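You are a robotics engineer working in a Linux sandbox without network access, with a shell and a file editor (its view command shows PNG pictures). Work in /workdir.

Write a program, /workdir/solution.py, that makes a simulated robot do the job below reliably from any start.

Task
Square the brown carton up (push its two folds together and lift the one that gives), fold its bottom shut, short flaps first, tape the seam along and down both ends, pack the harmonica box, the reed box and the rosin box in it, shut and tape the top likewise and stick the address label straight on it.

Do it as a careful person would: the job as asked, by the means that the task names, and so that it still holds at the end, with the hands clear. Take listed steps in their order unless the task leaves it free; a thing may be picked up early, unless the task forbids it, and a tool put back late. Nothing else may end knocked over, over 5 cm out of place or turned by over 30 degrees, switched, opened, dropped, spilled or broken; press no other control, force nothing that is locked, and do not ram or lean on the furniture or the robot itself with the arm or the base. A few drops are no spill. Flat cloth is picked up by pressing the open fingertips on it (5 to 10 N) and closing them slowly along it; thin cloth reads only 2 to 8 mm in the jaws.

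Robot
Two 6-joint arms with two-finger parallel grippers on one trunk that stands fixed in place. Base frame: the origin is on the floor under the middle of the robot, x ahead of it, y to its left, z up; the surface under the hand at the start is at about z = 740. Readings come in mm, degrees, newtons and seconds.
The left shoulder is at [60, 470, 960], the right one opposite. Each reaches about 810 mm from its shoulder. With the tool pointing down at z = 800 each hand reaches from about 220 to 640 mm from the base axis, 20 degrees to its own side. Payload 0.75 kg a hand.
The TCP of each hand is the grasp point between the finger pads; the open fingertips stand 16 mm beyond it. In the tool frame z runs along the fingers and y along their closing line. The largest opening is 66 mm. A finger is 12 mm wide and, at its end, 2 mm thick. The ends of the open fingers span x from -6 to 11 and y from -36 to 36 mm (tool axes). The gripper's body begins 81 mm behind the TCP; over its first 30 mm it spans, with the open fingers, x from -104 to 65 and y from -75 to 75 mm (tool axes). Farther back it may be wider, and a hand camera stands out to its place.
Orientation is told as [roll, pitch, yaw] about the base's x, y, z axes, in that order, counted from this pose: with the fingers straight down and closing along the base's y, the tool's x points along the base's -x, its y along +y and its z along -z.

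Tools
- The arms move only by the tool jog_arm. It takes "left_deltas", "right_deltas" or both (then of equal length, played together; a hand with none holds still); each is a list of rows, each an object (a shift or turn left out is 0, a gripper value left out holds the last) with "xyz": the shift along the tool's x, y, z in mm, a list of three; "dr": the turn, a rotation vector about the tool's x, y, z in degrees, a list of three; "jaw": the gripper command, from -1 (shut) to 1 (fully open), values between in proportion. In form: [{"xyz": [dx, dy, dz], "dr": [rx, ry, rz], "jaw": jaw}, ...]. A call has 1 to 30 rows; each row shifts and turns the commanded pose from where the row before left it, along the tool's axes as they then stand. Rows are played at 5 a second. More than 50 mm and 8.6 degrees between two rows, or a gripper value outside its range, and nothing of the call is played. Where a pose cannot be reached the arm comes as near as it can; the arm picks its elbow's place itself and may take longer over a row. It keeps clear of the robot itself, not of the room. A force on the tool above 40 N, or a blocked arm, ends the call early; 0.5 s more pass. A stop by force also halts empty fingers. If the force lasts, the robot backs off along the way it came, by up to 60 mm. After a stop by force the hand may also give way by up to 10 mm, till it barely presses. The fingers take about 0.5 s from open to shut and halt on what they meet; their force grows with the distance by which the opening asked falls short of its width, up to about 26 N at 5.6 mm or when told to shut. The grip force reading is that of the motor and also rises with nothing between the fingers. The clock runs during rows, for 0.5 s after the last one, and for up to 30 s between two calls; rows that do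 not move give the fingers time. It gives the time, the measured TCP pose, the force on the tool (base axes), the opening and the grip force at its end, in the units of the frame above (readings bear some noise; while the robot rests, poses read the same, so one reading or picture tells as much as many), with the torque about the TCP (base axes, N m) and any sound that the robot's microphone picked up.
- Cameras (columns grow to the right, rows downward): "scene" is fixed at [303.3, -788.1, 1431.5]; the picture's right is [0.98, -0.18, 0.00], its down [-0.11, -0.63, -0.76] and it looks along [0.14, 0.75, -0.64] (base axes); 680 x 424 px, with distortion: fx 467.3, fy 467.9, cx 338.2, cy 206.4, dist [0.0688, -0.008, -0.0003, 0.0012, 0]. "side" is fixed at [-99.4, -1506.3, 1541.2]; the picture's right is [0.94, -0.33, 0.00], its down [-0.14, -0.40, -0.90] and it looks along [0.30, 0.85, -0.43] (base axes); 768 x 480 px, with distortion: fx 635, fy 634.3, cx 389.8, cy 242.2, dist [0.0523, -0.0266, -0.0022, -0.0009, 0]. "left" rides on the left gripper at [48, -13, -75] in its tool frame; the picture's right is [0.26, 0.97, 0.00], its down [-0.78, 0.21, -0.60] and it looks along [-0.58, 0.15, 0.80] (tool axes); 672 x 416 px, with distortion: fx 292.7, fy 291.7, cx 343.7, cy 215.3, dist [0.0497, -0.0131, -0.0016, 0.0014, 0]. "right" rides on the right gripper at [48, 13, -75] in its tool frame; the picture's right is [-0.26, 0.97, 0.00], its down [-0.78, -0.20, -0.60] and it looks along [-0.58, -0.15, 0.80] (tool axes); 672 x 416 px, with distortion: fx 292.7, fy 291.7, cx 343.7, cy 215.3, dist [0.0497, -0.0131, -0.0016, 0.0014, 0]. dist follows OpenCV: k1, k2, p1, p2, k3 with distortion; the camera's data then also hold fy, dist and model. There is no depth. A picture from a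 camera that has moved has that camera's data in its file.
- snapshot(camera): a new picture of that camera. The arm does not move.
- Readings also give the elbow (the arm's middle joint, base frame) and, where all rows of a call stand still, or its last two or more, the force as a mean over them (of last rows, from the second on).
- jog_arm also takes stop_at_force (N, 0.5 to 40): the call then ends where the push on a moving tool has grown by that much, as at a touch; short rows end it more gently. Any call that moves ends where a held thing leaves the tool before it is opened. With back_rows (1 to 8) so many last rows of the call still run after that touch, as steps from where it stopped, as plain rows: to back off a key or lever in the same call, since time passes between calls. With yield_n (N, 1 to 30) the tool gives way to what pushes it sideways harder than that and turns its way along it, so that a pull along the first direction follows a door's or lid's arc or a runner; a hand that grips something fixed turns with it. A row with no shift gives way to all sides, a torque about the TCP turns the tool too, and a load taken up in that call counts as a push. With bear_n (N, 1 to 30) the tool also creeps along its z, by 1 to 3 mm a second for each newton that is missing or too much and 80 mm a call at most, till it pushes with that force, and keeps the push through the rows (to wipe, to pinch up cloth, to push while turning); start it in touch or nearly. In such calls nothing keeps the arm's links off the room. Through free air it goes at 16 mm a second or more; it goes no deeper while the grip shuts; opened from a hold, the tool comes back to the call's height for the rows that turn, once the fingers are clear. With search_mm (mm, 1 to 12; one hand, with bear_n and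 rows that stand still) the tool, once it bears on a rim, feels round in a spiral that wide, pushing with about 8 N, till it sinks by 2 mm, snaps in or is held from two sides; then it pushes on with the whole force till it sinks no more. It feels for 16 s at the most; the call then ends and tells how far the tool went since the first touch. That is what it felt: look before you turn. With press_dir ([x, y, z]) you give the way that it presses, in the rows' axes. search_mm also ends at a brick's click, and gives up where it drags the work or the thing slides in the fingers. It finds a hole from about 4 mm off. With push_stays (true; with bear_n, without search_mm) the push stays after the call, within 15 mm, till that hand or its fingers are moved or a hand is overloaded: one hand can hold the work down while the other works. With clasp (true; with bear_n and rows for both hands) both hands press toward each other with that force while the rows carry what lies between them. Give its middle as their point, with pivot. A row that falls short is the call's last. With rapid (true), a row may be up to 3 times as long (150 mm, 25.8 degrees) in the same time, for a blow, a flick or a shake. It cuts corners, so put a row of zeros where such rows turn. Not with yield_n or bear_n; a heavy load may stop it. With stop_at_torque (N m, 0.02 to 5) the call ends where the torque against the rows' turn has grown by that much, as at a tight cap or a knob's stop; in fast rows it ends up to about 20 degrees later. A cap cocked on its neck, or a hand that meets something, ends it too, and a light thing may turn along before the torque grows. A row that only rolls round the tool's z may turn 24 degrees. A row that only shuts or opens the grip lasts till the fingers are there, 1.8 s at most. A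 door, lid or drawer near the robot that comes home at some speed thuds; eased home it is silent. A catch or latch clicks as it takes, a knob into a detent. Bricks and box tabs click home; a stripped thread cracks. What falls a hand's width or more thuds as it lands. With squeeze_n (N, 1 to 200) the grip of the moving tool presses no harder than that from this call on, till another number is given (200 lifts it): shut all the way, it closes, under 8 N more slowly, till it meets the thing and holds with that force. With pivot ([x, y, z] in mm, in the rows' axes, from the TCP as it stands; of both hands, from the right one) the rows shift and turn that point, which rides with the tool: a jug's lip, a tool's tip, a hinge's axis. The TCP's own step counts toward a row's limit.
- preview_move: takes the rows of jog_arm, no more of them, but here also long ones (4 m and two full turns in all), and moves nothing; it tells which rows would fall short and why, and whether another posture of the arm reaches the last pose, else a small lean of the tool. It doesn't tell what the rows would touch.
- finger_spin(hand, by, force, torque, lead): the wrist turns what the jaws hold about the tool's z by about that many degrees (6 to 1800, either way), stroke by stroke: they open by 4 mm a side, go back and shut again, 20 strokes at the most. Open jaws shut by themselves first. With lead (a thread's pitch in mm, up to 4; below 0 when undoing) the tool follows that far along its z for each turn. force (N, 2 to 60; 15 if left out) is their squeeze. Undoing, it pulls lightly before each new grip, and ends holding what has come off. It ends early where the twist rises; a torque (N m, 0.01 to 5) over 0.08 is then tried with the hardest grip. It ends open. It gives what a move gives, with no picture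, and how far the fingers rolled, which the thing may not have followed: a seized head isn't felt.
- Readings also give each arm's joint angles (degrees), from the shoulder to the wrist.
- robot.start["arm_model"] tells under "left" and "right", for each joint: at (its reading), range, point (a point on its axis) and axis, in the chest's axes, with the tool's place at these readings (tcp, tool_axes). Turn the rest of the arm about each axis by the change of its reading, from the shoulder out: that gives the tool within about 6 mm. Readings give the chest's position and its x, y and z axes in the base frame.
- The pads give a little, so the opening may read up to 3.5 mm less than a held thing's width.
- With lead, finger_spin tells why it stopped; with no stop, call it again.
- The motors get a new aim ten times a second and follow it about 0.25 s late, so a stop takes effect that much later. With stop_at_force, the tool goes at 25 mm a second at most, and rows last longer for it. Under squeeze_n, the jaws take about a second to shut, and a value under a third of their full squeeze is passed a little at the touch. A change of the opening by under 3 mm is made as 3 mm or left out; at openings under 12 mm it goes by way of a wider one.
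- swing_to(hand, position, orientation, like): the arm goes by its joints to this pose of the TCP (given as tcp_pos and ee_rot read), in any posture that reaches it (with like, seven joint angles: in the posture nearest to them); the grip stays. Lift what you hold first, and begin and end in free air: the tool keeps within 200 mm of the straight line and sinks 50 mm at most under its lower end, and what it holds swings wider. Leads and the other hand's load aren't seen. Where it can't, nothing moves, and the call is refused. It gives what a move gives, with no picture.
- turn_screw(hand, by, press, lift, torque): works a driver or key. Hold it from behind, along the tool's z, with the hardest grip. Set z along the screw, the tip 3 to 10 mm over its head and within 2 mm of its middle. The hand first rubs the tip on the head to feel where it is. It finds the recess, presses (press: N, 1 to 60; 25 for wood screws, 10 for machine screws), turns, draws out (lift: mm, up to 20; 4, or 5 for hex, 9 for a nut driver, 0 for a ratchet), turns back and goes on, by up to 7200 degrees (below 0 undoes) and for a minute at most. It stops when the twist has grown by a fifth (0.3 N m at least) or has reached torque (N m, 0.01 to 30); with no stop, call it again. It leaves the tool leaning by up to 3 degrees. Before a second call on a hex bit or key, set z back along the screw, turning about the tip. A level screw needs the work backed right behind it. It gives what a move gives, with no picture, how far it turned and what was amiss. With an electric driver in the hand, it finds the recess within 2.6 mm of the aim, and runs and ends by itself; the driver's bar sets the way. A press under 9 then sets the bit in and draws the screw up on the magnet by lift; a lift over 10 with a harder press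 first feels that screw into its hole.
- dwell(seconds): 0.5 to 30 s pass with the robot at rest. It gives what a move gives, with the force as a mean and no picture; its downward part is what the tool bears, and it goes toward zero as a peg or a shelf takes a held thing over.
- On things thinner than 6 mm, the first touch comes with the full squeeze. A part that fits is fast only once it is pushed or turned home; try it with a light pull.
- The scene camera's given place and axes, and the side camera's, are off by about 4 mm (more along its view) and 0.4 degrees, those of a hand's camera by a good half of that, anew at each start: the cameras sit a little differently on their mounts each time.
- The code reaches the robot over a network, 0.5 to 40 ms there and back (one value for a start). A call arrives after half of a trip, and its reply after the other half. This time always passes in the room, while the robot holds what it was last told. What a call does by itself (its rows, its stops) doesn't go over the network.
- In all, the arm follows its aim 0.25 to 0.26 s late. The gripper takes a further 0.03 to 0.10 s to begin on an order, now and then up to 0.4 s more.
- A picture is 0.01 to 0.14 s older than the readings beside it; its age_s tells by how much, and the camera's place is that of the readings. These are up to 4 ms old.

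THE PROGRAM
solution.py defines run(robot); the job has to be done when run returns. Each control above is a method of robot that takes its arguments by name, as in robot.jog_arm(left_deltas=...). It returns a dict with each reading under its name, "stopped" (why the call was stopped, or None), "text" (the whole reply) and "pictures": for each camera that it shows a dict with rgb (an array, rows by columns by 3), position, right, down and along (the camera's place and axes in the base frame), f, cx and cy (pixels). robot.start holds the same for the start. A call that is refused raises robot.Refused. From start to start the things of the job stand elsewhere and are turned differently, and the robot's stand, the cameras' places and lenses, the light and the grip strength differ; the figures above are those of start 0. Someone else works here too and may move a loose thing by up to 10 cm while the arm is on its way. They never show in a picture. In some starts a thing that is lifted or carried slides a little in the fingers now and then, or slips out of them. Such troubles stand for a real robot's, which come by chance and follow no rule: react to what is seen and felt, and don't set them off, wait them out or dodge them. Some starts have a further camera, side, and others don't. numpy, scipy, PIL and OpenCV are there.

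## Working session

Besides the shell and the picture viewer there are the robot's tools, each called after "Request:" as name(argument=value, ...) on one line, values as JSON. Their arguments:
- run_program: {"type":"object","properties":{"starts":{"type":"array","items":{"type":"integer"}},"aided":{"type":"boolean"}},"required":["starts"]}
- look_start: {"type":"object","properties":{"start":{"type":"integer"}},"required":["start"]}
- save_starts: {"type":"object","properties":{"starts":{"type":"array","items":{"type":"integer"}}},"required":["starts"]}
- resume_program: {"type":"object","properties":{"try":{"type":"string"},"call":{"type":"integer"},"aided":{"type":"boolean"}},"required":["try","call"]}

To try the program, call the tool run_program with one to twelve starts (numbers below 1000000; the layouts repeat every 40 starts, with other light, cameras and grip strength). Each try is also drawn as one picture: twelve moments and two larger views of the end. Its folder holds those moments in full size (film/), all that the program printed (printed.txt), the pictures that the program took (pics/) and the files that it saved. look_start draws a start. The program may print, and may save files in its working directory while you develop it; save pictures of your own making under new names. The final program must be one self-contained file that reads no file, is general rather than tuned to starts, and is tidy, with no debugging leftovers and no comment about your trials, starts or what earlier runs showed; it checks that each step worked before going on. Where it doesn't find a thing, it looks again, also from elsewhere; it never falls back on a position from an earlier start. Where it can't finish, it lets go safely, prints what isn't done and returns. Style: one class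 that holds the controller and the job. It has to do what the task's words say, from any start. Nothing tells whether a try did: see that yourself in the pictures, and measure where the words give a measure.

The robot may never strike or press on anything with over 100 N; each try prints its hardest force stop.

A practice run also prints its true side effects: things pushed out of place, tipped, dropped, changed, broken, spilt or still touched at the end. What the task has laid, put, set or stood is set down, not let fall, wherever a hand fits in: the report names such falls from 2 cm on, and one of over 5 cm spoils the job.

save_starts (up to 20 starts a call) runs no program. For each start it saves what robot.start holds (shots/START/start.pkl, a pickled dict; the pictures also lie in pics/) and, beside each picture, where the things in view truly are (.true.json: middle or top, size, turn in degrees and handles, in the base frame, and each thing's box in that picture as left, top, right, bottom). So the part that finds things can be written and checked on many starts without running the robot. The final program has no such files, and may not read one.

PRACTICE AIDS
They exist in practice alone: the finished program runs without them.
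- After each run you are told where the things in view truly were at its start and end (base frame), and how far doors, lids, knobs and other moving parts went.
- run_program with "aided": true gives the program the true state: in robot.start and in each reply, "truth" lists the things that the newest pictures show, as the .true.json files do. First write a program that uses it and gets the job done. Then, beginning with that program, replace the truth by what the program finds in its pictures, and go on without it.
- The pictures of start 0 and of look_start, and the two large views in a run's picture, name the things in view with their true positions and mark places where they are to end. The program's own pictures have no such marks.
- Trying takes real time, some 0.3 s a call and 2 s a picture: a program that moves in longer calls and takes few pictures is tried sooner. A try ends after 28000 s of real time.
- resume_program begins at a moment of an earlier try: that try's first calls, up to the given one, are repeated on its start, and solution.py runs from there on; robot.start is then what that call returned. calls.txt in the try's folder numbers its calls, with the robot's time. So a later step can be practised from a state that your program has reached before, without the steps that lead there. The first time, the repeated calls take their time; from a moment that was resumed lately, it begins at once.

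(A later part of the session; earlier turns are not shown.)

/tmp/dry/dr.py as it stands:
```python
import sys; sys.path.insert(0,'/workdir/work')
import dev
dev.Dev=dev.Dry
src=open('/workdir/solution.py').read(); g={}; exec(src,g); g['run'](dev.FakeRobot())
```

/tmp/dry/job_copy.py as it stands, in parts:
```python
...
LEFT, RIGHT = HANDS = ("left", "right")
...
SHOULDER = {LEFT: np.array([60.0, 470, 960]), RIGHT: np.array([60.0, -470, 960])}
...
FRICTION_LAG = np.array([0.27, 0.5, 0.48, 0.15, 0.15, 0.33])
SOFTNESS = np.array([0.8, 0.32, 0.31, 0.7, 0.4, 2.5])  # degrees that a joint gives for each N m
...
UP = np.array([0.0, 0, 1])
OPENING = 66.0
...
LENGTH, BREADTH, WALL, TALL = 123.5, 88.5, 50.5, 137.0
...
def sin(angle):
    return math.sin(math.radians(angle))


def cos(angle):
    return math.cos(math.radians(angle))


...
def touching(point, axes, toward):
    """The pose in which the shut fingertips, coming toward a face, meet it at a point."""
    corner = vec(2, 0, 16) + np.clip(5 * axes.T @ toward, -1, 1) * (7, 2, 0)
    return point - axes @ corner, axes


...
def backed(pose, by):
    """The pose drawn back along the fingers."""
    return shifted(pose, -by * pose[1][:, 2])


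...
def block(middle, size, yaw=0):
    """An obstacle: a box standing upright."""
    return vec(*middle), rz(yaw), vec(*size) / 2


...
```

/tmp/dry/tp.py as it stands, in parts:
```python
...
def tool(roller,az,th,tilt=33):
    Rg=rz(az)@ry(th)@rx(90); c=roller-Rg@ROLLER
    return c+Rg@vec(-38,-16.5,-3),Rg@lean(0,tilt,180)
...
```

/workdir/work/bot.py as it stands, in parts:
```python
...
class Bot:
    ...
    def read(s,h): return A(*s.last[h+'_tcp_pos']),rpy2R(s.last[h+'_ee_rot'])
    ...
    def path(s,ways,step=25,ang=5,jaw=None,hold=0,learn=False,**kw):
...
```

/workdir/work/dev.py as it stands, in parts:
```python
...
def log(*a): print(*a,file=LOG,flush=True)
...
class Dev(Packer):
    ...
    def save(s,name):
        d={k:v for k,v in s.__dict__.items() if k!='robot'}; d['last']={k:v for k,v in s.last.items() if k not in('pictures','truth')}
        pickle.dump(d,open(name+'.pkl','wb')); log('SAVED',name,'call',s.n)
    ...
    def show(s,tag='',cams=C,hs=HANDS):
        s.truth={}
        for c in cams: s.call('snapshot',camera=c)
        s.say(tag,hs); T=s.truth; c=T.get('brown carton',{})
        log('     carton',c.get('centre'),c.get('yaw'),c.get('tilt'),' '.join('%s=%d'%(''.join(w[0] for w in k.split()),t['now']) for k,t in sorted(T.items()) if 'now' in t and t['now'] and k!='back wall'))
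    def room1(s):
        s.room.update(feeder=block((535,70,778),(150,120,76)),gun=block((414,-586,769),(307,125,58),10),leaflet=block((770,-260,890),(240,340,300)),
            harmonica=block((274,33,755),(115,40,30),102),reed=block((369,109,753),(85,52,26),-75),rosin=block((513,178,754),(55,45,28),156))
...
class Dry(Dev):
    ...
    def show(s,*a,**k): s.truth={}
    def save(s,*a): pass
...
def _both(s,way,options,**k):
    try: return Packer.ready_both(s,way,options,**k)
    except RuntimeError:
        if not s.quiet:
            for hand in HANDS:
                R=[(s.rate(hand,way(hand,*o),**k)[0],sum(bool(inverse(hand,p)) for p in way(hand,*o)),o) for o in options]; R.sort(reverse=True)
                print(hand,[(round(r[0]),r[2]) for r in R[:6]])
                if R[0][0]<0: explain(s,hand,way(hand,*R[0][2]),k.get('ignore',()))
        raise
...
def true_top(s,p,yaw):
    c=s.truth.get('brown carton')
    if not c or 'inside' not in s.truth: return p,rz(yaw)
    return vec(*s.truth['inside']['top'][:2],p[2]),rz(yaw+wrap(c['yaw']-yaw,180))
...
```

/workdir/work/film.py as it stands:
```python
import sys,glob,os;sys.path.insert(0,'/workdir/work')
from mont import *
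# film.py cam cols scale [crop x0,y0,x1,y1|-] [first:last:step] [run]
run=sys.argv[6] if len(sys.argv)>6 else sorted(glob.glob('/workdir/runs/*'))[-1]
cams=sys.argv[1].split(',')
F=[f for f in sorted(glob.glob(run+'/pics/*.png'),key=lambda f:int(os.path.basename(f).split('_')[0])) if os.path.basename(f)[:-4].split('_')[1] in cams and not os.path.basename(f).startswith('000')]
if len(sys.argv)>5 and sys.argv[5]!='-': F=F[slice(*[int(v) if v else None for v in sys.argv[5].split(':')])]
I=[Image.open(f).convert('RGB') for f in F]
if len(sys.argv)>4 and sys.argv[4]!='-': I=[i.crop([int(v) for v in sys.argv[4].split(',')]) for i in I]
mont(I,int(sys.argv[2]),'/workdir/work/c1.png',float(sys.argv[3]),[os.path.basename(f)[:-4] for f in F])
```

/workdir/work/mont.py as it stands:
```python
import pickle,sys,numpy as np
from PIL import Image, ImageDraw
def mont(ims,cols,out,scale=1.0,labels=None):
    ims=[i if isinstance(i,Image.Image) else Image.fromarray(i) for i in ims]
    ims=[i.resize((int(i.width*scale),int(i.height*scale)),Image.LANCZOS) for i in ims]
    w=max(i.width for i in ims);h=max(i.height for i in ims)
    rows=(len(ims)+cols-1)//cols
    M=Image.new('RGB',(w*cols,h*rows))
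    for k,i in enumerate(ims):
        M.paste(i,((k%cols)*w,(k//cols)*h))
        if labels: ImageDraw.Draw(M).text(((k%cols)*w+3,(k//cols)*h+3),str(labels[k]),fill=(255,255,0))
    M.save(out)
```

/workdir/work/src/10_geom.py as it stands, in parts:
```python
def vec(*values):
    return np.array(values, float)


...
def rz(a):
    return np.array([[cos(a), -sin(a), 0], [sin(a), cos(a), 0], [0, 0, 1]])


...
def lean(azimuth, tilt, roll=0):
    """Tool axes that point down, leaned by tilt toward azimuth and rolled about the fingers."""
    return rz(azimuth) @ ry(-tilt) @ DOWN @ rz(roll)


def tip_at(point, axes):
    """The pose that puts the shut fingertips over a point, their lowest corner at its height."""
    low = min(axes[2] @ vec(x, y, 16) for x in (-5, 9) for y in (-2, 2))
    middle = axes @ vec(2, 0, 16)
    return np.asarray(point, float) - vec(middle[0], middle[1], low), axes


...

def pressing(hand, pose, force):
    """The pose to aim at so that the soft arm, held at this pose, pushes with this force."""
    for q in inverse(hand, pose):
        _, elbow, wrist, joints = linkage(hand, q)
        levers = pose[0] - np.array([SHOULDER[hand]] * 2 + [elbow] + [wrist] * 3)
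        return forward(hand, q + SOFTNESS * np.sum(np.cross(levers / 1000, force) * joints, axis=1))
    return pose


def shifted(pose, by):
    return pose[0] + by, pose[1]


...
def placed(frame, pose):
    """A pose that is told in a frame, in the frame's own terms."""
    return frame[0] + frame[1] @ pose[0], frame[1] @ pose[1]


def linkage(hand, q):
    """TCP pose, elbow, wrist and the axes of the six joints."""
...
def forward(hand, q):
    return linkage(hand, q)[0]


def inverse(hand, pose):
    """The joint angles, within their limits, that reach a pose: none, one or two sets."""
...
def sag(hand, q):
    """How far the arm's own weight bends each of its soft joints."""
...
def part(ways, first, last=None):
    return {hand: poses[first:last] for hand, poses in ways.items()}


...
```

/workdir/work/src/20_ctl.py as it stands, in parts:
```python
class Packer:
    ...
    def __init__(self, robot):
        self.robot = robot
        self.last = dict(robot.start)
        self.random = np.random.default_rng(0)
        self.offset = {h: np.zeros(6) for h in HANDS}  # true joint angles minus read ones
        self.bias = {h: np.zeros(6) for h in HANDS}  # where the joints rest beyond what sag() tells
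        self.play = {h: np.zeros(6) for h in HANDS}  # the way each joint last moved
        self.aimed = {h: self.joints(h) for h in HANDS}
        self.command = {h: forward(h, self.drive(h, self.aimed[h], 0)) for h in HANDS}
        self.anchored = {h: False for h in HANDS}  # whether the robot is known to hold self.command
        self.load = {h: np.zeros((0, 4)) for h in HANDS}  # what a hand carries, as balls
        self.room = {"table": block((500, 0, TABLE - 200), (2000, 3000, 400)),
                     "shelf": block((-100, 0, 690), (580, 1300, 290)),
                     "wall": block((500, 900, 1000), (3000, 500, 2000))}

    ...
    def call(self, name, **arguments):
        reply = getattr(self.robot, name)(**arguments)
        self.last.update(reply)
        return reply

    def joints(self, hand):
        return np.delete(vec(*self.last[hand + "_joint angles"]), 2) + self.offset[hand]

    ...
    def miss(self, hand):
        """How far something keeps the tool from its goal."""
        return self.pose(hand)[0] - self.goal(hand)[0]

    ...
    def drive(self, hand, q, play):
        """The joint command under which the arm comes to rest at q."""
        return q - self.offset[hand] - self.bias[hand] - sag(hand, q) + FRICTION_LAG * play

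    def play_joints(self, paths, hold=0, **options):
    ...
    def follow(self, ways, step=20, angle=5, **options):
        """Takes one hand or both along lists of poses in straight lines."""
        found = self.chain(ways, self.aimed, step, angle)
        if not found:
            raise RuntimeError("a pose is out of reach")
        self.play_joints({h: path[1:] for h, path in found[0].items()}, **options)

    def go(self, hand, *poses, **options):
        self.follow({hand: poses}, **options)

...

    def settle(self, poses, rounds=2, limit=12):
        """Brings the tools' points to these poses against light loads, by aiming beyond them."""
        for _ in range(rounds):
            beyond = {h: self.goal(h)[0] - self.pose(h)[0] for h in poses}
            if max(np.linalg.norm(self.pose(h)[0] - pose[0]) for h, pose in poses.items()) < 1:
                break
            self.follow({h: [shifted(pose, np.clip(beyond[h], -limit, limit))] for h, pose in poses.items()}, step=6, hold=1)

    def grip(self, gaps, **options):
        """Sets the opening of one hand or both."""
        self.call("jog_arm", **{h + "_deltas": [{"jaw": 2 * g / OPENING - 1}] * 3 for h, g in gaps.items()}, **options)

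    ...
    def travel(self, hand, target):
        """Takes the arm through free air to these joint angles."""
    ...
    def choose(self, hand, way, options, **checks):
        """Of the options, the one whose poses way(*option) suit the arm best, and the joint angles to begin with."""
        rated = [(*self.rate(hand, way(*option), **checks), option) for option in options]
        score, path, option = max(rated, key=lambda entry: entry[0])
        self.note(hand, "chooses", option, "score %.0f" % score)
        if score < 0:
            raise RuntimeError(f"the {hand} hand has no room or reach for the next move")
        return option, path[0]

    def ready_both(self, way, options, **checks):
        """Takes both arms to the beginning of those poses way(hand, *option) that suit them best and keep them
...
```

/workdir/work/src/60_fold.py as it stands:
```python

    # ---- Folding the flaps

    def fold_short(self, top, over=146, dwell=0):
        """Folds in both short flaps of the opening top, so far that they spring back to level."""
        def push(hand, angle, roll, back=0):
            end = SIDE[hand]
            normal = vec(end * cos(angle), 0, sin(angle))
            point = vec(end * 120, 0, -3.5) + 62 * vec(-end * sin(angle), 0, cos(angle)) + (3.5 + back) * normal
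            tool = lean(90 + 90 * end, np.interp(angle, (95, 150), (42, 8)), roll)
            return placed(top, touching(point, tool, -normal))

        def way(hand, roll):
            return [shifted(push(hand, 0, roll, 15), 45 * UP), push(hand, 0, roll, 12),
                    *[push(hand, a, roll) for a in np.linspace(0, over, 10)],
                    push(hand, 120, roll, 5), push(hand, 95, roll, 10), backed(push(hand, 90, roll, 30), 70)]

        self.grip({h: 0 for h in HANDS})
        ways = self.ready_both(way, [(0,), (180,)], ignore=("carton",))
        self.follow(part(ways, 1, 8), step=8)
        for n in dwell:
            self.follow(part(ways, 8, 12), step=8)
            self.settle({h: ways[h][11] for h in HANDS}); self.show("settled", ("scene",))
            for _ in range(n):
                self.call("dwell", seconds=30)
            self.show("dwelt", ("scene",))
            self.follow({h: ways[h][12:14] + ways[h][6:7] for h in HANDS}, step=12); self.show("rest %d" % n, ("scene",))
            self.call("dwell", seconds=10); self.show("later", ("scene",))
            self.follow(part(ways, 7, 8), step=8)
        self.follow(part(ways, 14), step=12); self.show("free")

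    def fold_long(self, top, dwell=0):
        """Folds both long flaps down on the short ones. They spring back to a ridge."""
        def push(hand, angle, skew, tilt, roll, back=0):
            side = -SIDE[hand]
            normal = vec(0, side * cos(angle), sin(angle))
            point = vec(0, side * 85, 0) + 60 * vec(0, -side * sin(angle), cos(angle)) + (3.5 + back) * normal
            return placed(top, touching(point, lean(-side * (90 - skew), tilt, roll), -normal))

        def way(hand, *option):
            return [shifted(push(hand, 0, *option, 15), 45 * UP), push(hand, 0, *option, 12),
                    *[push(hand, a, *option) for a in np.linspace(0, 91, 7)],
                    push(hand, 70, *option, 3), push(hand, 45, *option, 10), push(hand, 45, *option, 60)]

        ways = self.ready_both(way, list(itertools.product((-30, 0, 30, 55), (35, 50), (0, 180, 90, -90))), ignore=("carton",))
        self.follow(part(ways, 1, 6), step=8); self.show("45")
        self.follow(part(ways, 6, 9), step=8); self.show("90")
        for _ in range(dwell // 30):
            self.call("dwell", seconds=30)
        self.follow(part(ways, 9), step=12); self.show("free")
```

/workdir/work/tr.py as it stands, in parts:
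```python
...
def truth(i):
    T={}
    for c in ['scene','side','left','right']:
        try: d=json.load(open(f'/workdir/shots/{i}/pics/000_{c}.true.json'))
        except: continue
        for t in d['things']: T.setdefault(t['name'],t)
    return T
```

Request:
resume_program(try="040_start1", call=83, aided=true)

```text
start 1: the program ran to its end; ended at 517 s after 55 calls; force stops 0; side effects: none; picture: runs/041_start1/film.png
truly, at the start (base frame, mm): brown carton middle [390.0, -165.0, 742.0], turned -90.0 degrees; harmonica box middle [274.0, 33.0, 755.0], turned 102.0 degrees; brown carton inside top [345.0, -165.0, 828.0], turned -90.0 degrees; reed box middle [369.0, 109.0, 753.0], turned -75.0 degrees; rosin box middle [513.0, 178.0, 754.0], turned 156.0 degrees; address label middle [520.0, 70.0, 815.0], turned -90.0 degrees; brown carton back wall middle [390.0, -335.0, 752.0], turned to 178.0 degrees (shut 90.0, open 0.0); brown carton back top flap middle [484.0, -335.0, 752.0], turned to 0.0 degrees (shut 90.0, open 0.0); brown carton front top flap middle [484.0, -165.0, 742.0], turned to 0.0 degrees (shut 90.0, open 0.0); brown carton left wall middle [390.0, -130.0, 749.0], turned to 2.0 degrees (shut 90.0, open 0.0); brown carton left top flap middle [480.0, -130.0, 749.0], turned to 0.0 degrees (shut 90.0, open 0.0); brown carton back bottom flap middle [296.0, -335.0, 752.0], turned to 0.0 degrees (shut 90.0, open 0.0); brown carton front bottom flap middle [296.0, -165.0, 742.0], turned to 0.0 degrees (shut 90.0, open 0.0); brown carton left bottom flap middle [300.0, -130.0, 749.0], turned to 0.0 degrees (shut 90.0, open 0.0); label feeder middle [546.0, 70.0, 777.0], turned -90.0 degrees; blue tape gun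 middle [414.0, -586.0, 769.0], turned 10.0 degrees
truly, at the end (base frame, mm): brown carton middle [305.0, -189.0, 876.0], turned -50.0 degrees; harmonica box middle [250.0, 33.0, 755.0], turned 81.0 degrees; brown carton inside top [371.0, -133.0, 921.0], turned -50.0 degrees; reed box middle [369.0, 109.0, 753.0], turned -75.0 degrees; rosin box middle [513.0, 178.0, 754.0], turned 156.0 degrees; address label middle [520.0, 70.0, 815.0], turned -90.0 degrees; brown carton left bottom flap middle [321.0, -76.0, 928.0], turned to 84.0 degrees (shut 90.0, open 0.0); brown carton right bottom flap middle [424.0, -194.0, 925.0], turned to 88.0 degrees (shut 90.0, open 0.0); brown carton front bottom flap middle [305.0, -189.0, 970.0], turned to 0.1 degrees (shut 90.0, open 0.0); brown carton right wall middle [451.0, -228.0, 876.0], turned to 88.0 degrees (shut 90.0, open 0.0); brown carton left wall middle [294.0, -42.0, 876.0], turned to 88.0 degrees (shut 90.0, open 0.0); brown carton back bottom flap middle [441.0, -81.0, 970.0], turned to -1.3 degrees (shut 90.0, open 0.0); brown carton back wall middle [441.0, -81.0, 876.0], turned to 92.0 degrees (shut 90.0, open 0.0); brown carton right top flap middle [451.0, -228.0, 787.0], turned to 0.0 degrees (shut 90.0, open 0.0); brown carton left top flap middle [294.0, -42.0, 787.0], turned to -0.0 degrees (shut 90.0, open 0.0); brown carton front top flap middle [305.0, -189.0, 783.0], turned to 0.3 degrees (shut 90.0, open 0.0)
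truly, parts that move: brown carton back wall turns from 90 (shut) to 0 (open) degrees: 178 at the start, 83.6 to 178 on the way, 92 at the end; brown carton back top flap turns from 90 (shut) to 0 (open) degrees: 0 at the start, 0 to 1.2 on the way, 1.1 at the end; brown carton front top flap turns from 90 (shut) to 0 (open) degrees: 0 at the start, 0 to 2.2 on the way, 0.3 at the end; brown carton left wall turns from 90 (shut) to 0 (open) degrees: 2 at the start, 2 to 96.4 on the way, 88 at the end; brown carton left top flap turns from 90 (shut) to 0 (open) degrees: 0 at the start, 0 to 0 on the way, -0 at the end; brown carton back bottom flap turns from 90 (shut) to 0 (open) degrees: 0 at the start, -5.1 to 0 on the way, -1.3 at the end; brown carton front bottom flap turns from 90 (shut) to 0 (open) degrees: 0 at the start, 0 to 0.2 on the way, 0.1 at the end; brown carton left bottom flap turns from 90 (shut) to 0 (open) degrees: 0 at the start, 0 to 144.6 on the way, 84 at the end
```

```bash
cd /workdir; work/lg
```

```text
   both choose (0,) (180,) score 14
settled #91 t=197 L p[324 -82 898] e[ 2.8 -1.4  8.1] F[-2  4 -1] g0.0 R p[ 427 -200  893] e[-4.3  6.6  3.2] F[-7 -2  2] g0.0
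     carton [304.0, -189.0, 876.0] -50.0 90 bbf=-1 fbf=0 ftf=0 lbf=135 lw=88 rbf=142 rw=88
dwelt #93 t=228 L p[324 -83 901] e[ 2.6 -2.8 11.8] F[ 1 -1  1] g0.0 R p[ 430 -200  893] e[-1.2  6.3  2.9] F[-3  1  2] g0.0
     carton [304.0, -189.0, 876.0] -50.0 90 bbf=-1 fbf=0 ftf=0 lbf=131 lw=88 rbf=143 rw=88
rest 1 #95 t=230 L p[331 -85 966] e[ 1.8  0.9 -4.6] F[  3 -10  -1] g0.0 R p[ 420 -193  965] e[-0.8  1.  -3.3] F[ 0 -1 -4] g0.0
     carton [304.0, -189.0, 876.0] -50.0 90 bbf=-1 btf=1 fbf=0 lbf=77 lw=88 rbf=87 rw=88
later #97 t=241 L p[330 -84 967] e[ 0.4  1.5 -4. ] F[ 2 -6 -1] g0.0 R p[ 421 -194  968] e[0.6 0.2 0.3] F[ 2  1 -1] g0.0
     carton [304.0, -189.0, 876.0] -50.0 90 bbf=-1 fbf=0 ftf=0 lbf=77 lw=88 rbf=87 rw=88
settled #102 t=247 L p[321 -81 895] e[1.7 0.6 7.3] F[-4  9 -1] g0.0 R p[ 426 -201  893] e[-4.7  5.9  3.4] F[-6 -2  2] g0.0
     carton [304.0, -189.0, 876.0] -50.0 90 bbf=-1 fbf=0 ftf=0 lbf=138 lw=88 rbf=142 rw=88
dwelt #104 t=278 L p[321 -83 896] e[ 0.9 -1.5  8.1] F[ 1 -1  1] g0.0 R p[ 428 -201  892] e[-2.6  5.3  2.6] F[0 2 3] g0.0
     carton [304.0, -189.0, 876.0] -50.0 90 bbf=-1 fbf=0 ftf=0 lbf=136 lw=88 rbf=143 rw=88
rest 1 #106 t=280 L p[331 -85 966] e[ 1.8  0.8 -4.8] F[  4 -10  -1] g0.0 R p[ 420 -194  965] e[-0.3  0.9 -3.2] F[ 0  0 -4] g0.0
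     carton [304.0, -189.0, 876.0] -50.0 90 bbf=-1 btf=1 fbf=0 lbf=81 lw=88 rbf=87 rw=88
later #108 t=291 L p[330 -84 968] e[ 0.7  1.6 -3.3] F[ 3 -6 -1] g0.0 R p[ 421 -194  968] e[ 0.6  0.6 -0.1] F[ 2  1 -2] g0.0
     carton [304.0, -189.0, 876.0] -50.0 90 bbf=-1 fbf=0 ftf=0 lbf=81 lw=88 rbf=87 rw=88
settled #113 t=298 L p[323 -82 896] e[2.3 0.1 3.8] F[-3 10 -1] g0.0 R p[ 427 -200  892] e[-3.5  4.9  2.3] F[-7 -1  2] g0.0
     carton [304.0, -189.0, 876.0] -50.0 90 bbf=-1 fbf=0 ftf=0 lbf=137 lw=88 rbf=142 rw=88
dwelt #116 t=359 L p[321 -84 897] e[ 1.  -2.2  4.7] F[0 0 3] g0.0 R p[ 429 -200  891] e[-1.2  5.2  1.6] F[-2  1  2] g0.0
     carton [304.0, -189.0, 876.0] -50.0 90 bbf=-1 fbf=0 ftf=0 lbf=135 lw=88 rbf=144 rw=88
rest 2 #118 t=361 L p[330 -85 966] e[ 0.7  1.  -4.7] F[  4 -10  -1] g0.0 R p[ 420 -194  964] e[-0.9  0.7 -3.8] F[ 1  0 -3] g0.0
     carton [304.0, -189.0, 876.0] -50.0 90 bbf=-1 fbf=0 ftf=0 lbf=83 lw=88 rbf=87 rw=88
later #120 t=372 L p[329 -84 967] e[-0.4  1.7 -3.7] F[ 2 -3 -2] g0.0 R p[ 421 -194  968] e[ 0.7  0.6 -0.5] F[ 1  0 -2] g0.0
     carton [304.0, -189.0, 876.0] -50.0 90 bbf=-1 fbf=0 ftf=0 lbf=83 lw=88 rbf=87 rw=88
settled #125 t=378 L p[321 -83 898] e[ 1.5 -1.3  7.2] F[-3  7 -2] g0.0 R p[ 425 -200  892] e[-5.7  6.   2.2] F[-5 -1  3] g0.0
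     carton [304.0, -189.0, 876.0] -50.0 90 bbf=-1 fbf=0 ftf=0 lbf=135 lw=88 rbf=141 rw=88
dwelt #130 t=500 L p[321 -85 901] e[ 1.  -3.4 10. ] F[ 1 -1  2] g0.0 R p[ 429 -201  890] e[-2.3  4.6  1. ] F[-2  2  1] g0.0
     carton [305.0, -189.0, 876.0] -50.0 90 bbf=-1 fbf=0 ftf=0 lbf=132 lw=88 rbf=144 rw=88
rest 4 #132 t=503 L p[329 -84 967] e[ 0.   1.5 -4.3] F[  4 -10   0] g0.0 R p[ 420 -195  965] e[-0.6 -0.1 -3.1] F[ 0  0 -3] g0.0
     carton [305.0, -189.0, 876.0] -50.0 90 bbf=-1 fbf=0 ftf=0 lbf=84 lw=88 rbf=88 rw=88
later #134 t=514 L p[328 -84 967] e[-1.1  2.3 -3.7] F[ 2 -6 -1] g0.0 R p[ 421 -195  968] e[ 0.7 -0.6 -0. ] F[ 2  1 -2] g0.0
     carton [305.0, -189.0, 876.0] -50.0 90 bbf=-1 fbf=0 ftf=0 lbf=84 lw=88 rbf=88 rw=88
free #138 t=517 L p[ 304  -55 1023] e[-0.   0.9 -3.5] F[ 3 -9  0] g0.0 R p[ 445 -225 1024] e[-0.7 -0.5 -0.6] F[-9 -3 -2] g0.0
     carton [305.0, -189.0, 876.0] -50.0 90 bbf=-1 fbf=0 ftf=0 lbf=84 lw=88 rbf=88 rw=88
SAVED s4 call 138
```

```bash
cd /workdir/work
python3 - <<'E'
p='/workdir/work/src/60_fold.py'; s=open(p).read()
a=s.index('        self.follow(part(ways, 1, 8)'); b=s.index('    def fold_long')
s=s[:a]+'''        self.follow(part(ways, 1, 12), step=8)
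        for seconds in (4, 8, 16):
            self.settle({h: ways[h][11] for h in HANDS})
            self.call("dwell", seconds=seconds)
        self.show("dwelt")
        self.follow(part(ways, 12), step=12); self.show("free")

'''+s[b:]
s=s.replace("over=146, dwell=0","over=148")
s+='''
    def hold_shut(self, top, force=14):
        """Presses both long flaps down with the open left fingers astride the seam."""
        def press(tilt, roll, height, force=0):
            pose = placed(top, tip_at((-80, 0, 3.5 + height), lean(0, tilt, roll)))
            return pressing(LEFT, pose, -force * UP)

        self.grip({LEFT: OPENING})
        option, q = self.choose(LEFT, lambda *o: [press(*o, 90), press(*o, 0)], itertools.product((35, 45), (0, 180)), ignore=("carton",))
        self.travel(LEFT, q)
        self.go(LEFT, press(*option, 50), press(*option, 0), press(*option, 0, force), step=6)
        self.show("held")
'''
open(p,'w').write(s)
p='/workdir/work/src/20_ctl.py'; s=open(p).read()
s=s.replace("rounds=2, limit=12","rounds=2, limit=20")
s=s.replace('''        return q - self.offset[hand] - self.bias[hand] - sag(hand, q) + FRICTION_LAG * play
''','''        weight, middle = self.burden[hand]
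        return (q - self.offset[hand] - self.bias[hand] - sag(hand, q) + FRICTION_LAG * play
                + give(hand, q, weight * UP, middle))
''')
s=s.replace('''        self.aimed = {h: self.joints(h) for h in HANDS}
''','''        self.burden = {h: (0, np.zeros(3)) for h in HANDS}  # the weight that a hand carries, and its middle
        self.aimed = {h: self.joints(h) for h in HANDS}
''')
open(p,'w').write(s)
p='/workdir/work/src/10_geom.py'; s=open(p).read()
a=s.index('def pressing('); b=s.index('def shifted(')
s=s[:a]+'''def give(hand, q, force, point):
    """How far the soft joints turn under a force on a point of the tool."""
    (tcp, axes), elbow, wrist, joints = linkage(hand, q)
    levers = tcp + axes @ point - np.array([SHOULDER[hand]] * 2 + [elbow] + [wrist] * 3)
    return SOFTNESS * np.sum(np.cross(levers / 1000, force) * joints, axis=1)


def pressing(hand, pose, force, point=(0, 0, 16)):
    """The pose to aim at so that the soft arm, held at this pose, pushes with this force at a point of the tool."""
    for q in inverse(hand, pose):
        return forward(hand, q + give(hand, q, force, point))
    return pose


'''+s[b:]
open(p,'w').write(s)
E
cat > src/70_tape.py <<'E'

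    # ---- Taping

    def take_gun(self, gun):
        """Takes the gun, which lies on its side in the frame gun, by its handle."""
        grasp = placed(gun, (vec(-38, -16.5, -3), lean(0, 33, 180)))
        self.grip({RIGHT: 50})
        _, q = self.choose(RIGHT, lambda: [shifted(grasp, 70 * UP), grasp], [()], ignore=("gun",))
        self.travel(RIGHT, q)
        self.go(RIGHT, shifted(grasp, 35 * UP))
        self.go(RIGHT, grasp, step=8)
        self.settle({RIGHT: grasp})
        self.show("at gun")
        self.grip({RIGHT: 0})
        self.burden[RIGHT] = 4.5, vec(30, -17, 21)
        self.go(RIGHT, shifted(grasp, 30 * UP), shifted(grasp, 150 * UP), step=8)
        self.show("lifted")
E
cat > ../solution.py <<'E'
import sys; sys.path.insert(0,'/workdir/work')
from dev import *
def run(robot):
    b=Dev(robot,'041/s4'); b.room1()
    top=b.true_top(vec(371,-133,927),-50)
    b.fold_long(top)
    b.save('s5')
    b.hold_shut(top)
    b.save('s6')
    b.take_gun((vec(414,-586,769),rz(10)))
    log(b.truth.get('blue tape gun'),b.pose(RIGHT))
    b.save('s7')
E
cd /tmp/dry; time python3 dr.py 2>&1 | grep -v '^  File\|^    '
```

```text
   both choose (55, 50, 0) (-30, 35, 90) score 24
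   left chooses (35, 0) score 11
   right chooses () score 19
real	0m1.312s
user	0m1.372s
sys	0m0.060s
```

Request:
resume_program(try="041_start1", call=138, aided=true)

```text
start 1: the program ran to its end; ended at 574 s after 30 calls; force stops 0; side effects: post carton left bottom is still touched; post gun is still touched; post carton front bottom is still touched; picture: runs/042_start1/film.png
truly, at the start (base frame, mm): brown carton middle [390.0, -165.0, 742.0], turned -90.0 degrees; harmonica box middle [274.0, 33.0, 755.0], turned 102.0 degrees; brown carton inside top [345.0, -165.0, 828.0], turned -90.0 degrees; reed box middle [369.0, 109.0, 753.0], turned -75.0 degrees; rosin box middle [513.0, 178.0, 754.0], turned 156.0 degrees; address label middle [520.0, 70.0, 815.0], turned -90.0 degrees; brown carton back wall middle [390.0, -335.0, 752.0], turned to 178.0 degrees (shut 90.0, open 0.0); brown carton back top flap middle [484.0, -335.0, 752.0], turned to 0.0 degrees (shut 90.0, open 0.0); brown carton front top flap middle [484.0, -165.0, 742.0], turned to 0.0 degrees (shut 90.0, open 0.0); brown carton left wall middle [390.0, -130.0, 749.0], turned to 2.0 degrees (shut 90.0, open 0.0); brown carton left top flap middle [480.0, -130.0, 749.0], turned to 0.0 degrees (shut 90.0, open 0.0); brown carton back bottom flap middle [296.0, -335.0, 752.0], turned to 0.0 degrees (shut 90.0, open 0.0); brown carton front bottom flap middle [296.0, -165.0, 742.0], turned to 0.0 degrees (shut 90.0, open 0.0); brown carton left bottom flap middle [300.0, -130.0, 749.0], turned to 0.0 degrees (shut 90.0, open 0.0); label feeder middle [546.0, 70.0, 777.0], turned -90.0 degrees; blue tape gun middle [414.0, -586.0, 769.0], turned 10.0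 degrees
truly, at the end (base frame, mm): brown carton middle [362.0, -133.0, 876.0], turned -42.0 degrees; harmonica box middle [250.0, 33.0, 755.0], turned 81.0 degrees; brown carton inside top [421.0, -69.0, 921.0], turned -42.0 degrees; reed box middle [367.0, 112.0, 753.0], turned -75.0 degrees; rosin box middle [513.0, 178.0, 754.0], turned 156.0 degrees; address label middle [520.0, 70.0, 815.0], turned -90.0 degrees; brown carton left bottom flap middle [358.0, -12.0, 899.0], turned to 124.9 degrees (shut 90.0, open 0.0); blue tape gun middle [416.0, -587.0, 920.0], turned 10.0 degrees; brown carton left wall middle [332.0, 12.0, 876.0], turned to 89.3 degrees (shut 90.0, open 0.0); brown carton front bottom flap middle [364.0, -132.0, 970.0], turned to 3.5 degrees (shut 90.0, open 0.0); brown carton left top flap middle [332.0, 12.0, 787.0], turned to 0.3 degrees (shut 90.0, open 0.0); brown carton back bottom flap middle [465.0, -23.0, 964.0], turned to 32.1 degrees (shut 90.0, open 0.0); brown carton front top flap middle [362.0, -134.0, 783.0], turned to -0.2 degrees (shut 90.0, open 0.0); brown carton right bottom flap middle [480.0, -123.0, 925.0], turned to 87.9 degrees (shut 90.0, open 0.0); brown carton back wall middle [481.0, -6.0, 876.0], turned to 90.7 degrees (shut 90.0, open 0.0); brown carton back top flap middle [480.0, -7.0, 783.0], turned to 0.7 degrees (shut 90.0, open 0.0)
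truly, parts that move: brown carton back wall turns from 90 (shut) to 0 (open) degrees: 178 at the start, 90.7 to 178 on the way, 90.7 at the end; brown carton back top flap turns from 90 (shut) to 0 (open) degrees: 0 at the start, 0 to 1.8 on the way, 0.7 at the end; brown carton front top flap turns from 90 (shut) to 0 (open) degrees: 0 at the start, -1.4 to 1.3 on the way, -0.2 at the end; brown carton left wall turns from 90 (shut) to 0 (open) degrees: 2 at the start, 2 to 89.3 on the way, 89.3 at the end; brown carton left top flap turns from 90 (shut) to 0 (open) degrees: 0 at the start, 0 to 0.3 on the way, 0.3 at the end; brown carton back bottom flap turns from 90 (shut) to 0 (open) degrees: 0 at the start, -1.3 to 66 on the way, 32.1 at the end; brown carton front bottom flap turns from 90 (shut) to 0 (open) degrees: 0 at the start, 0 to 14.6 on the way, 3.5 at the end; brown carton left bottom flap turns from 90 (shut) to 0 (open) degrees: 0 at the start, 0 to 144.6 on the way, 124.9 at the end
```

```bash
cd /workdir; work/lg; python3 work/film.py scene 3 1 160,40,680,400
```

```text
   both choose (55, 50, 0) (-30, 35, 90) score 24
45 #144 t=533 L p[445 -72 996] e[38.4 25.6  7. ] F[-2 14  0] g0.0 R p[ 321 -169  983] e[-7.6  0.2 -0.8] F[-10  -9   3] g0.0
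     carton [321.0, -173.0, 876.0] -56.0 90 bbf=19 btf=1 fbf=14 ftf=-1 lbf=84 lw=88 rbf=87 rw=88
90 #147 t=535 L p[ 393 -110  961] e[ 3.6  0.1 14.8] F[ 2 -1  8] g0.0 R p[ 349 -156  942] e[-2.6  0.6 -1.5] F[-1  1  4] g0.0
     carton [364.0, -158.0, 876.0] -50.0 90 bbf=66 btf=1 fbf=3 ftf=-1 lbf=87 lw=87 rbf=89 rw=87
free #150 t=538 L p[ 441  -68 1028] e[ 1.5  1.8 -3.8] F[ 0  0 -4] g0.0 R p[ 295 -197 1025] e[-0.8  0.1 -1.5] F[5 3 1] g0.0
     carton [362.0, -159.0, 876.0] -51.0 90 bbf=32 btf=0 fbf=3 ftf=0 lbf=83 lw=88 rbf=88 rw=88
SAVED s5 call 150
   left chooses (35, 0) score 11
held #155 t=551 L p[310 -57 918] e[ 0.4 -1.2  9.7] F[1 0 4] g65.9 R p[ 294 -198 1024] e[-2.4 -1.1 -2.5] F[3 1 1] g0.0
     carton [363.0, -133.0, 876.0] -42.0 90 bbf=32 btf=0 fbf=3 ftf=0 lbf=124 ltf=0 lw=89 rbf=87 rw=89
SAVED s6 call 155
   right chooses () score 19
at gun #164 t=568 L p[310 -57 917] e[ 0.2 -1.2  9.2] F[2 1 5] g65.9 R p[ 378 -607  764] e[-1.9  1.2 -3.2] F[ 4 -1 -2] g49.8
     carton [363.0, -133.0, 876.0] -42.0 90 bbf=32 btf=0 fbf=3 ftf=0 lbf=124 ltf=0 lw=89 rbf=87
lifted #168 t=574 L p[310 -57 917] e[-0.  -1.3  9.2] F[0 1 6] g65.9 R p[ 380 -610  916] e[ 0.5 -1.   0.4] F[ 0  0 -9] g21.8
     carton [362.0, -133.0, 876.0] -42.0 90 bbf=32 btf=0 fbf=3 ftf=0 lbf=124 ltf=0 lw=89 rbf=87
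{'name': 'blue tape gun', 'centre': [416.0, -587.0, 920.0], 'size': [307.0, 125.0, 58.0], 'yaw': 10.0, 'tilt': 2, 'foot_top_z': [886.0, 955.0], 'handles': [[326.0, -620.0, 923.0]]} (array([ 379.9, -609.8,  916.4]), array([[ 0.8,  0.2,  0.5],
       [ 0.1, -1. ,  0.1],
       [ 0.5,  0. , -0.8]]))
SAVED s7 call 168
```

View /workdir/work/c1.png

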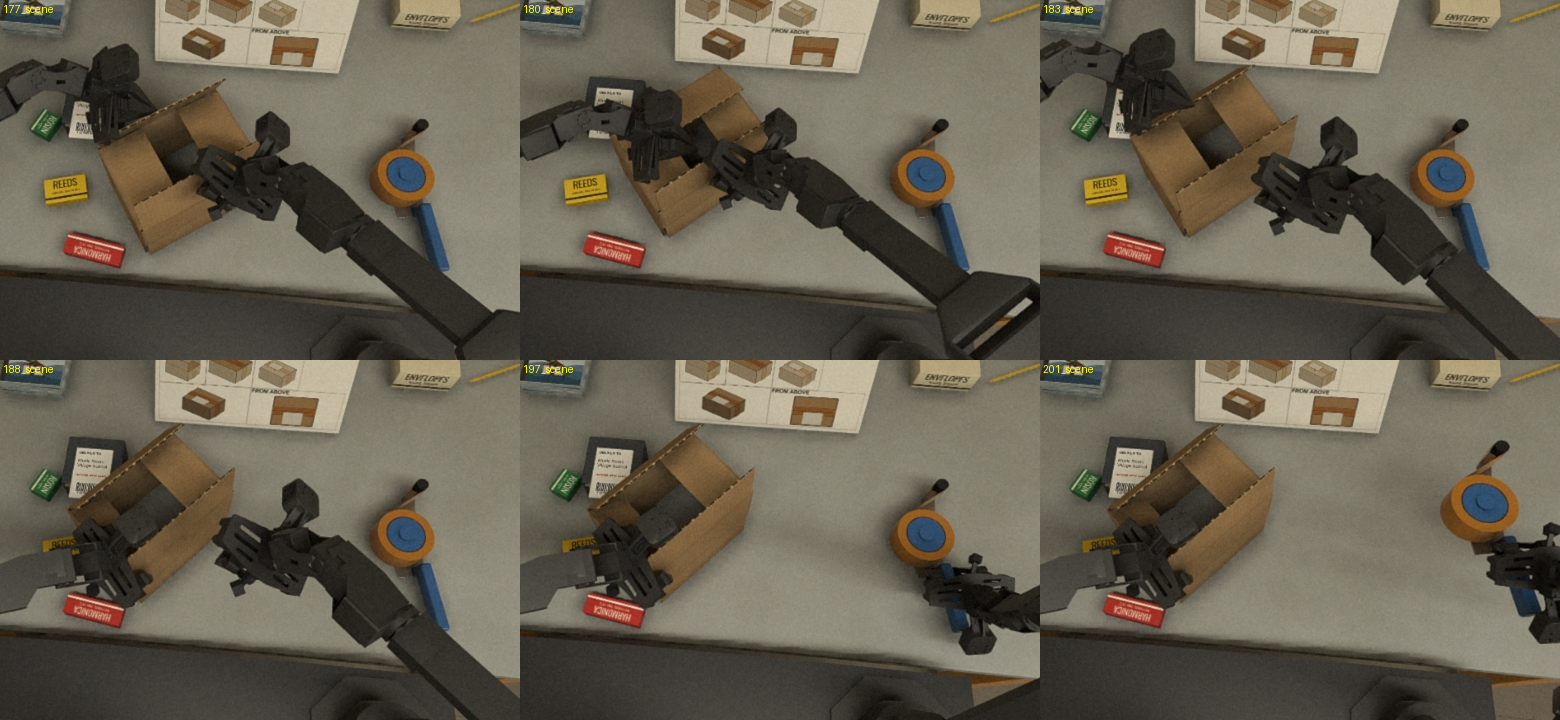

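```bash
cd /workdir/work
python3 - <<'E'
p='/workdir/work/src/60_fold.py'; s=open(p).read()
b=s.index('    def hold_shut')
s='''
    # ---- Folding the flaps

    def fold_pair(self, top, short, over=148):
        """Folds in the two short or the two long flaps of the opening top, one by one, with the other hand behind the
        carton. Short flaps then go on together, so far and for so long that they spring back to level."""
        first, second = (RIGHT, LEFT) if short else (LEFT, RIGHT)
        outward = {LEFT: 180 if short else 90, RIGHT: 0 if short else -90}
        angles = (0, 8, 16, 24, 34, 46, 60, 75) if short else (0, 8, 16, 24, 34, 46, 60, 75, 90)

        def on(hand, option, angle, out=60, back=0, tilt=None):
            """The fingertips on the hand's flap, out from its crease; below the crease they are on the wall."""
            skew, roll = option
            hinge = vec(LENGTH - 1.75, 0, -3.5) if short else vec(BREADTH - 1.75, 0, 0)
            normal = vec(cos(angle), 0, sin(angle))
            tool = lean(180 + skew, tilt or (np.interp(angle, (95, 150), (42, 8)) + abs(skew) / 5), roll)
            pose = touching(hinge + out * vec(-sin(angle), 0, cos(angle)) + (1.75 + back) * normal, tool, -normal)
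            return placed((top[0], top[1] @ rz(outward[hand])), pose)

        def way(hand, *option):
            def at(*place, **tilt):
                return on(hand, option, *place, **tilt)

            fold = [at(0, 60, 12), *[at(a) for a in angles]]
            if hand == first:
                poses = [at(0, 105, 15), *fold, at(35, 60, 10), at(0, 30, 15), at(0, -10, 12), *[at(0, -10)] * len(angles),
                         at(0, -5, 10), at(0, 40, 12), at(25, 60, 8)]
            else:
                poses = [at(0, 60, 40, tilt=60), at(0, 8, 12, tilt=60), *[at(0, 8, tilt=60)] * len(angles),
                         at(0, 8, 12, tilt=60), at(0, 40, 12), *fold, at(60), at(40, 60, 5), at(35, 60, 8)]
            if short:
                return poses + [at(a) for a in np.linspace(45, over, 8)] + [at(120, 60, 5), at(95, 60, 10), backed(at(90, 60, 30), 70)]
            return poses + [at(30, 60, 60)]

        self.grip({LEFT: OPENING if short else 0, RIGHT: OPENING})
        ways = self.ready_both(way, {h: list(itertools.product((35, 50) if h == LEFT and not short else (0,), (0, 180)))
                                     for h in HANDS}, ignore=("carton",))
        moved, k = np.zeros(3), 1
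        for pusher, backer in ((first, second), (second, first)):
            along = top[1] @ rz(outward[backer])[:, 0]
            self.follow({h: [shifted(pose, moved) for pose in ways[h][k:k + 2]] for h in HANDS}, step=8)
            beyond = np.zeros(3)
            for k in range(k + 2, k + len(angles) + 1):
                self.go(pusher, shifted(ways[pusher][k], moved + beyond), step=6)
                moved = along * ((self.pose(backer)[0] - ways[backer][k][0]) @ along)
                beyond = -0.9 * self.miss(pusher)
                self.show("bend", ("scene",))
            self.follow({h: [shifted(pose, moved) for pose in ways[h][k + 1:k + 3]] for h in HANDS}, step=12)
            k += 3
        ways = {h: [shifted(pose, moved) for pose in ways[h][k:]] for h in HANDS}
        if short:
            self.follow(part(ways, 0, -3), step=8)
            for seconds in (4, 8, 16):
                self.settle({h: ways[h][-4] for h in HANDS})
                self.call("dwell", seconds=seconds)
            self.show("dwelt", ("scene",))
            ways = part(ways, -3)
        self.follow(ways, step=12); self.show("free")
        return shifted(top, moved)

'''+s[b:]
open(p,'w').write(s)
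p='/workdir/work/src/20_ctl.py'; s=open(p).read()
s=s.replace("**checks), option) for option in options]\n            rated[hand]","**checks), option) for option in options[hand]]\n            rated[hand]")
open(p,'w').write(s)
s=open('/workdir/work/dev.py').read().replace("for p in way(hand,*o)),o) for o in options]","for p in way(hand,*o)),o) for o in options[hand]]"); open('/workdir/work/dev.py','w').write(s)
E
cat > ../solution.py <<'E'
import sys; sys.path.insert(0,'/workdir/work')
from dev import *
def run(robot):
    b=Dev(robot,'040/s3'); b.room1()
    top=b.true_top(vec(378,-144,927),-50)
    b.room['carton']=block((*top[0][:2],876),(247,177,274),-50)
    top=b.fold_pair(top,True); log(top[0])
    b.save('s4')
    top=b.true_top(top[0],-50); log(top[0])
    top=b.fold_pair(top,False); log(top[0])
    b.save('s5')
    top=b.true_top(top[0],-50); log(top[0])
    b.hold_shut(top)
    b.save('s6')
E
cd /tmp/dry; time python3 dr.py 2>&1 | grep -v '^  File\|^    '
```

```text
   both choose (0, 0) (0, 180) score 14
   both choose (50, 180) (0, 180) score 8
   left chooses (45, 0) score 11
real	0m1.429s
user	0m1.454s
sys	0m0.085s
```

Request:
resume_program(try="040_start1", call=83, aided=true)

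```text
start 1: the program crashed; ended at 226 s after 38 calls; force stops 1, the hardest at 42 N; side effects: post carton front bottom is still touched; post carton left bottom is still touched; post carton right bottom is still touched; picture: runs/043_start1/film.png
truly, at the start (base frame, mm): brown carton middle [390.0, -165.0, 742.0], turned -90.0 degrees; harmonica box middle [274.0, 33.0, 755.0], turned 102.0 degrees; brown carton inside top [345.0, -165.0, 828.0], turned -90.0 degrees; reed box middle [369.0, 109.0, 753.0], turned -75.0 degrees; rosin box middle [513.0, 178.0, 754.0], turned 156.0 degrees; address label middle [520.0, 70.0, 815.0], turned -90.0 degrees; brown carton back wall middle [390.0, -335.0, 752.0], turned to 178.0 degrees (shut 90.0, open 0.0); brown carton back top flap middle [484.0, -335.0, 752.0], turned to 0.0 degrees (shut 90.0, open 0.0); brown carton front top flap middle [484.0, -165.0, 742.0], turned to 0.0 degrees (shut 90.0, open 0.0); brown carton left wall middle [390.0, -130.0, 749.0], turned to 2.0 degrees (shut 90.0, open 0.0); brown carton left top flap middle [480.0, -130.0, 749.0], turned to 0.0 degrees (shut 90.0, open 0.0); brown carton back bottom flap middle [296.0, -335.0, 752.0], turned to 0.0 degrees (shut 90.0, open 0.0); brown carton front bottom flap middle [296.0, -165.0, 742.0], turned to 0.0 degrees (shut 90.0, open 0.0); brown carton left bottom flap middle [300.0, -130.0, 749.0], turned to 0.0 degrees (shut 90.0, open 0.0); label feeder middle [546.0, 70.0, 777.0], turned -90.0 degrees; blue tape gun middle [414.0, -586.0, 769.0], turned 10.0 degrees
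truly, at the end (base frame, mm): brown carton middle [352.0, -172.0, 877.0], turned 0.0 degrees; harmonica box middle [250.0, 33.0, 755.0], turned 81.0 degrees; reed box middle [369.0, 109.0, 753.0], turned -75.0 degrees; rosin box middle [513.0, 178.0, 754.0], turned 156.0 degrees; address label middle [520.0, 70.0, 815.0], turned -90.0 degrees; brown carton left wall middle [302.0, -122.0, 877.0], turned to 32.7 degrees (shut 90.0, open 0.0); brown carton left bottom flap middle [303.0, -123.0, 966.0], turned to 2.4 degrees (shut 90.0, open 0.0); brown carton front bottom flap middle [352.0, -180.0, 970.0], turned to -11.1 degrees (shut 90.0, open 0.0); brown carton left top flap middle [302.0, -122.0, 787.0], turned to -0.0 degrees (shut 90.0, open 0.0); brown carton right bottom flap middle [533.0, -108.0, 961.0], turned to 28.7 degrees (shut 90.0, open 0.0); brown carton right wall middle [545.0, -125.0, 877.0], turned to 32.7 degrees (shut 90.0, open 0.0); brown carton back wall middle [495.0, -76.0, 876.0], turned to 147.3 degrees (shut 90.0, open 0.0); brown carton back bottom flap middle [495.0, -58.0, 966.0], turned to -24.7 degrees (shut 90.0, open 0.0); brown carton front top flap middle [352.0, -172.0, 783.0], turned to -0.5 degrees (shut 90.0, open 0.0); brown carton right top flap middle [545.0, -126.0, 787.0], turned to -1.3 degrees (shut 90.0, open 0.0); brown carton back top flap middle [495.0, -76.0, 783.0], turned to 0.5 degrees (shut 90.0, open 0.0)
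truly, parts that move: brown carton back wall turns from 90 (shut) to 0 (open) degrees: 178 at the start, 91.6 to 178 on the way, 147.3 at the end; brown carton back top flap turns from 90 (shut) to 0 (open) degrees: 0 at the start, 0 to 0.5 on the way, 0.5 at the end; brown carton front top flap turns from 90 (shut) to 0 (open) degrees: 0 at the start, -12.6 to 1.3 on the way, -0.5 at the end; brown carton left wall turns from 90 (shut) to 0 (open) degrees: 2 at the start, 2 to 88.4 on the way, 32.7 at the end; brown carton left top flap turns from 90 (shut) to 0 (open) degrees: 0 at the start, 0 to 0 on the way, -0 at the end; brown carton back bottom flap turns from 90 (shut) to 0 (open) degrees: 0 at the start, -25.3 to 0 on the way, -24.7 at the end; brown carton front bottom flap turns from 90 (shut) to 0 (open) degrees: 0 at the start, -11.9 to 0.1 on the way, -11.1 at the end; brown carton left bottom flap turns from 90 (shut) to 0 (open) degrees: 0 at the start, 0 to 10.5 on the way, 2.4 at the end
Traceback (most recent call last):
  File "solution.py", line 7, in run
    top=b.fold_pair(top,True); log(top[0])
  File "/workdir/runs/043_start1/job_copy.py", line 689, in fold_pair
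    self.settle({h: ways[h][-4] for h in HANDS})
    ~~~~~~~~~~~^^^^^^^^^^^^^^^^^^^^^^^^^^^^^^^^^
  File "/workdir/runs/043_start1/job_copy.py", line 314, in settle
    self.follow({h: [shifted(pose, np.clip(beyond[h], -limit, limit))] for h, pose in poses.items()}, step=6, hold=1)
    ~~~~~~~~~~~^^^^^^^^^^^^^^^^^^^^^^^^^^^^^^^^^^^^^^^^^^^^^^^^^^^^^^^^^^^^^^^^^^^^^^^^^^^^^^^^^^^^^^^^^^^^^^^^^^^^^^
  File "/workdir/runs/043_start1/job_copy.py", line 300, in follow
    self.play_joints({h: path[1:] for h, path in found[0].items()}, **options)
    ~~~~~~~~~~~~~~~~^^^^^^^^^^^^^^^^^^^^^^^^^^^^^^^^^^^^^^^^^^^^^^^^^^^^^^^^^^
  File "/workdir/runs/043_start1/job_copy.py", line 267, in play_joints
    raise RuntimeError("a move was stopped: " + stopped)
RuntimeError: a move was stopped: stopped in row 3 (right hand): the force on the tool passed its limit at 42 N (the readings are from after the stop); the commanded pose is now the measured one
```

```bash
cd /workdir; work/lg | paste - - | sed 's/F\[[^]]*\] g[0-9.]*//g; s/[bf]tf=[-0-9]* //g; s/rw=.*//' | cut -c1-220; python3 work/film.py scene 6 0.62 190,70,600,370 1::2
```

```text
   both choose (0, 0) (0, 180) score 14	bend #90 t=196 L p[283 -32 935] e[-1.2  0.1 -0.3]  R p[ 461 -245  985] e[ 2.3 -4.  -4. ] 
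     carton [307.0, -191.0, 876.0] -49.0 90 bbf=-1 fbf=0 lw=88 rbf=3 
     carton [308.0, -190.0, 876.0] -48.0 90 bbf=-1 fbf=0 lw=87 rbf=9 
     carton [308.0, -190.0, 876.0] -48.0 90 bbf=-1 fbf=0 lbf=0 lw=87 rbf=18 
     carton [308.0, -189.0, 876.0] -48.0 90 bbf=-1 fbf=0 lbf=0 lw=87 rbf=31 
     carton [308.0, -189.0, 877.0] -48.0 90 bbf=-1 fbf=0 lbf=0 lw=86 rbf=46 
     carton [307.0, -189.0, 876.0] -48.0 90 bbf=-1 fbf=0 lbf=1 lw=86 rbf=58 
     carton [308.0, -188.0, 876.0] -48.0 90 bbf=-2 fbf=0 lbf=1 lw=86 rbf=69 
     carton [306.0, -193.0, 876.0] -45.0 90 bbf=-1 fbf=0 lbf=5 lw=85 rbf=33 
     carton [303.0, -199.0, 878.0] -42.0 90 bbf=-2 fbf=0 lbf=9 lw=82 rbf=33 
     carton [294.0, -213.0, 879.0] -34.0 90 bbf=-8 fbf=0 lbf=10 lw=73 rbf=33 
     carton [301.0, -218.0, 877.0] -30.0 90 bbf=-12 fbf=-1 lbf=10 lw=68 rbf=34 
     carton [344.0, -204.0, 876.0] -12.0 90 bbf=-10 fbf=-1 lbf=4 lw=52 rbf=19 
     carton [353.0, -204.0, 876.0] -8.0 90 bbf=-10 fbf=-1 lbf=3 lw=48 rbf=16 
     carton [359.0, -206.0, 876.0] -4.0 90 bbf=-9 fbf=-1 lbf=2 lw=46 rbf=15 
```

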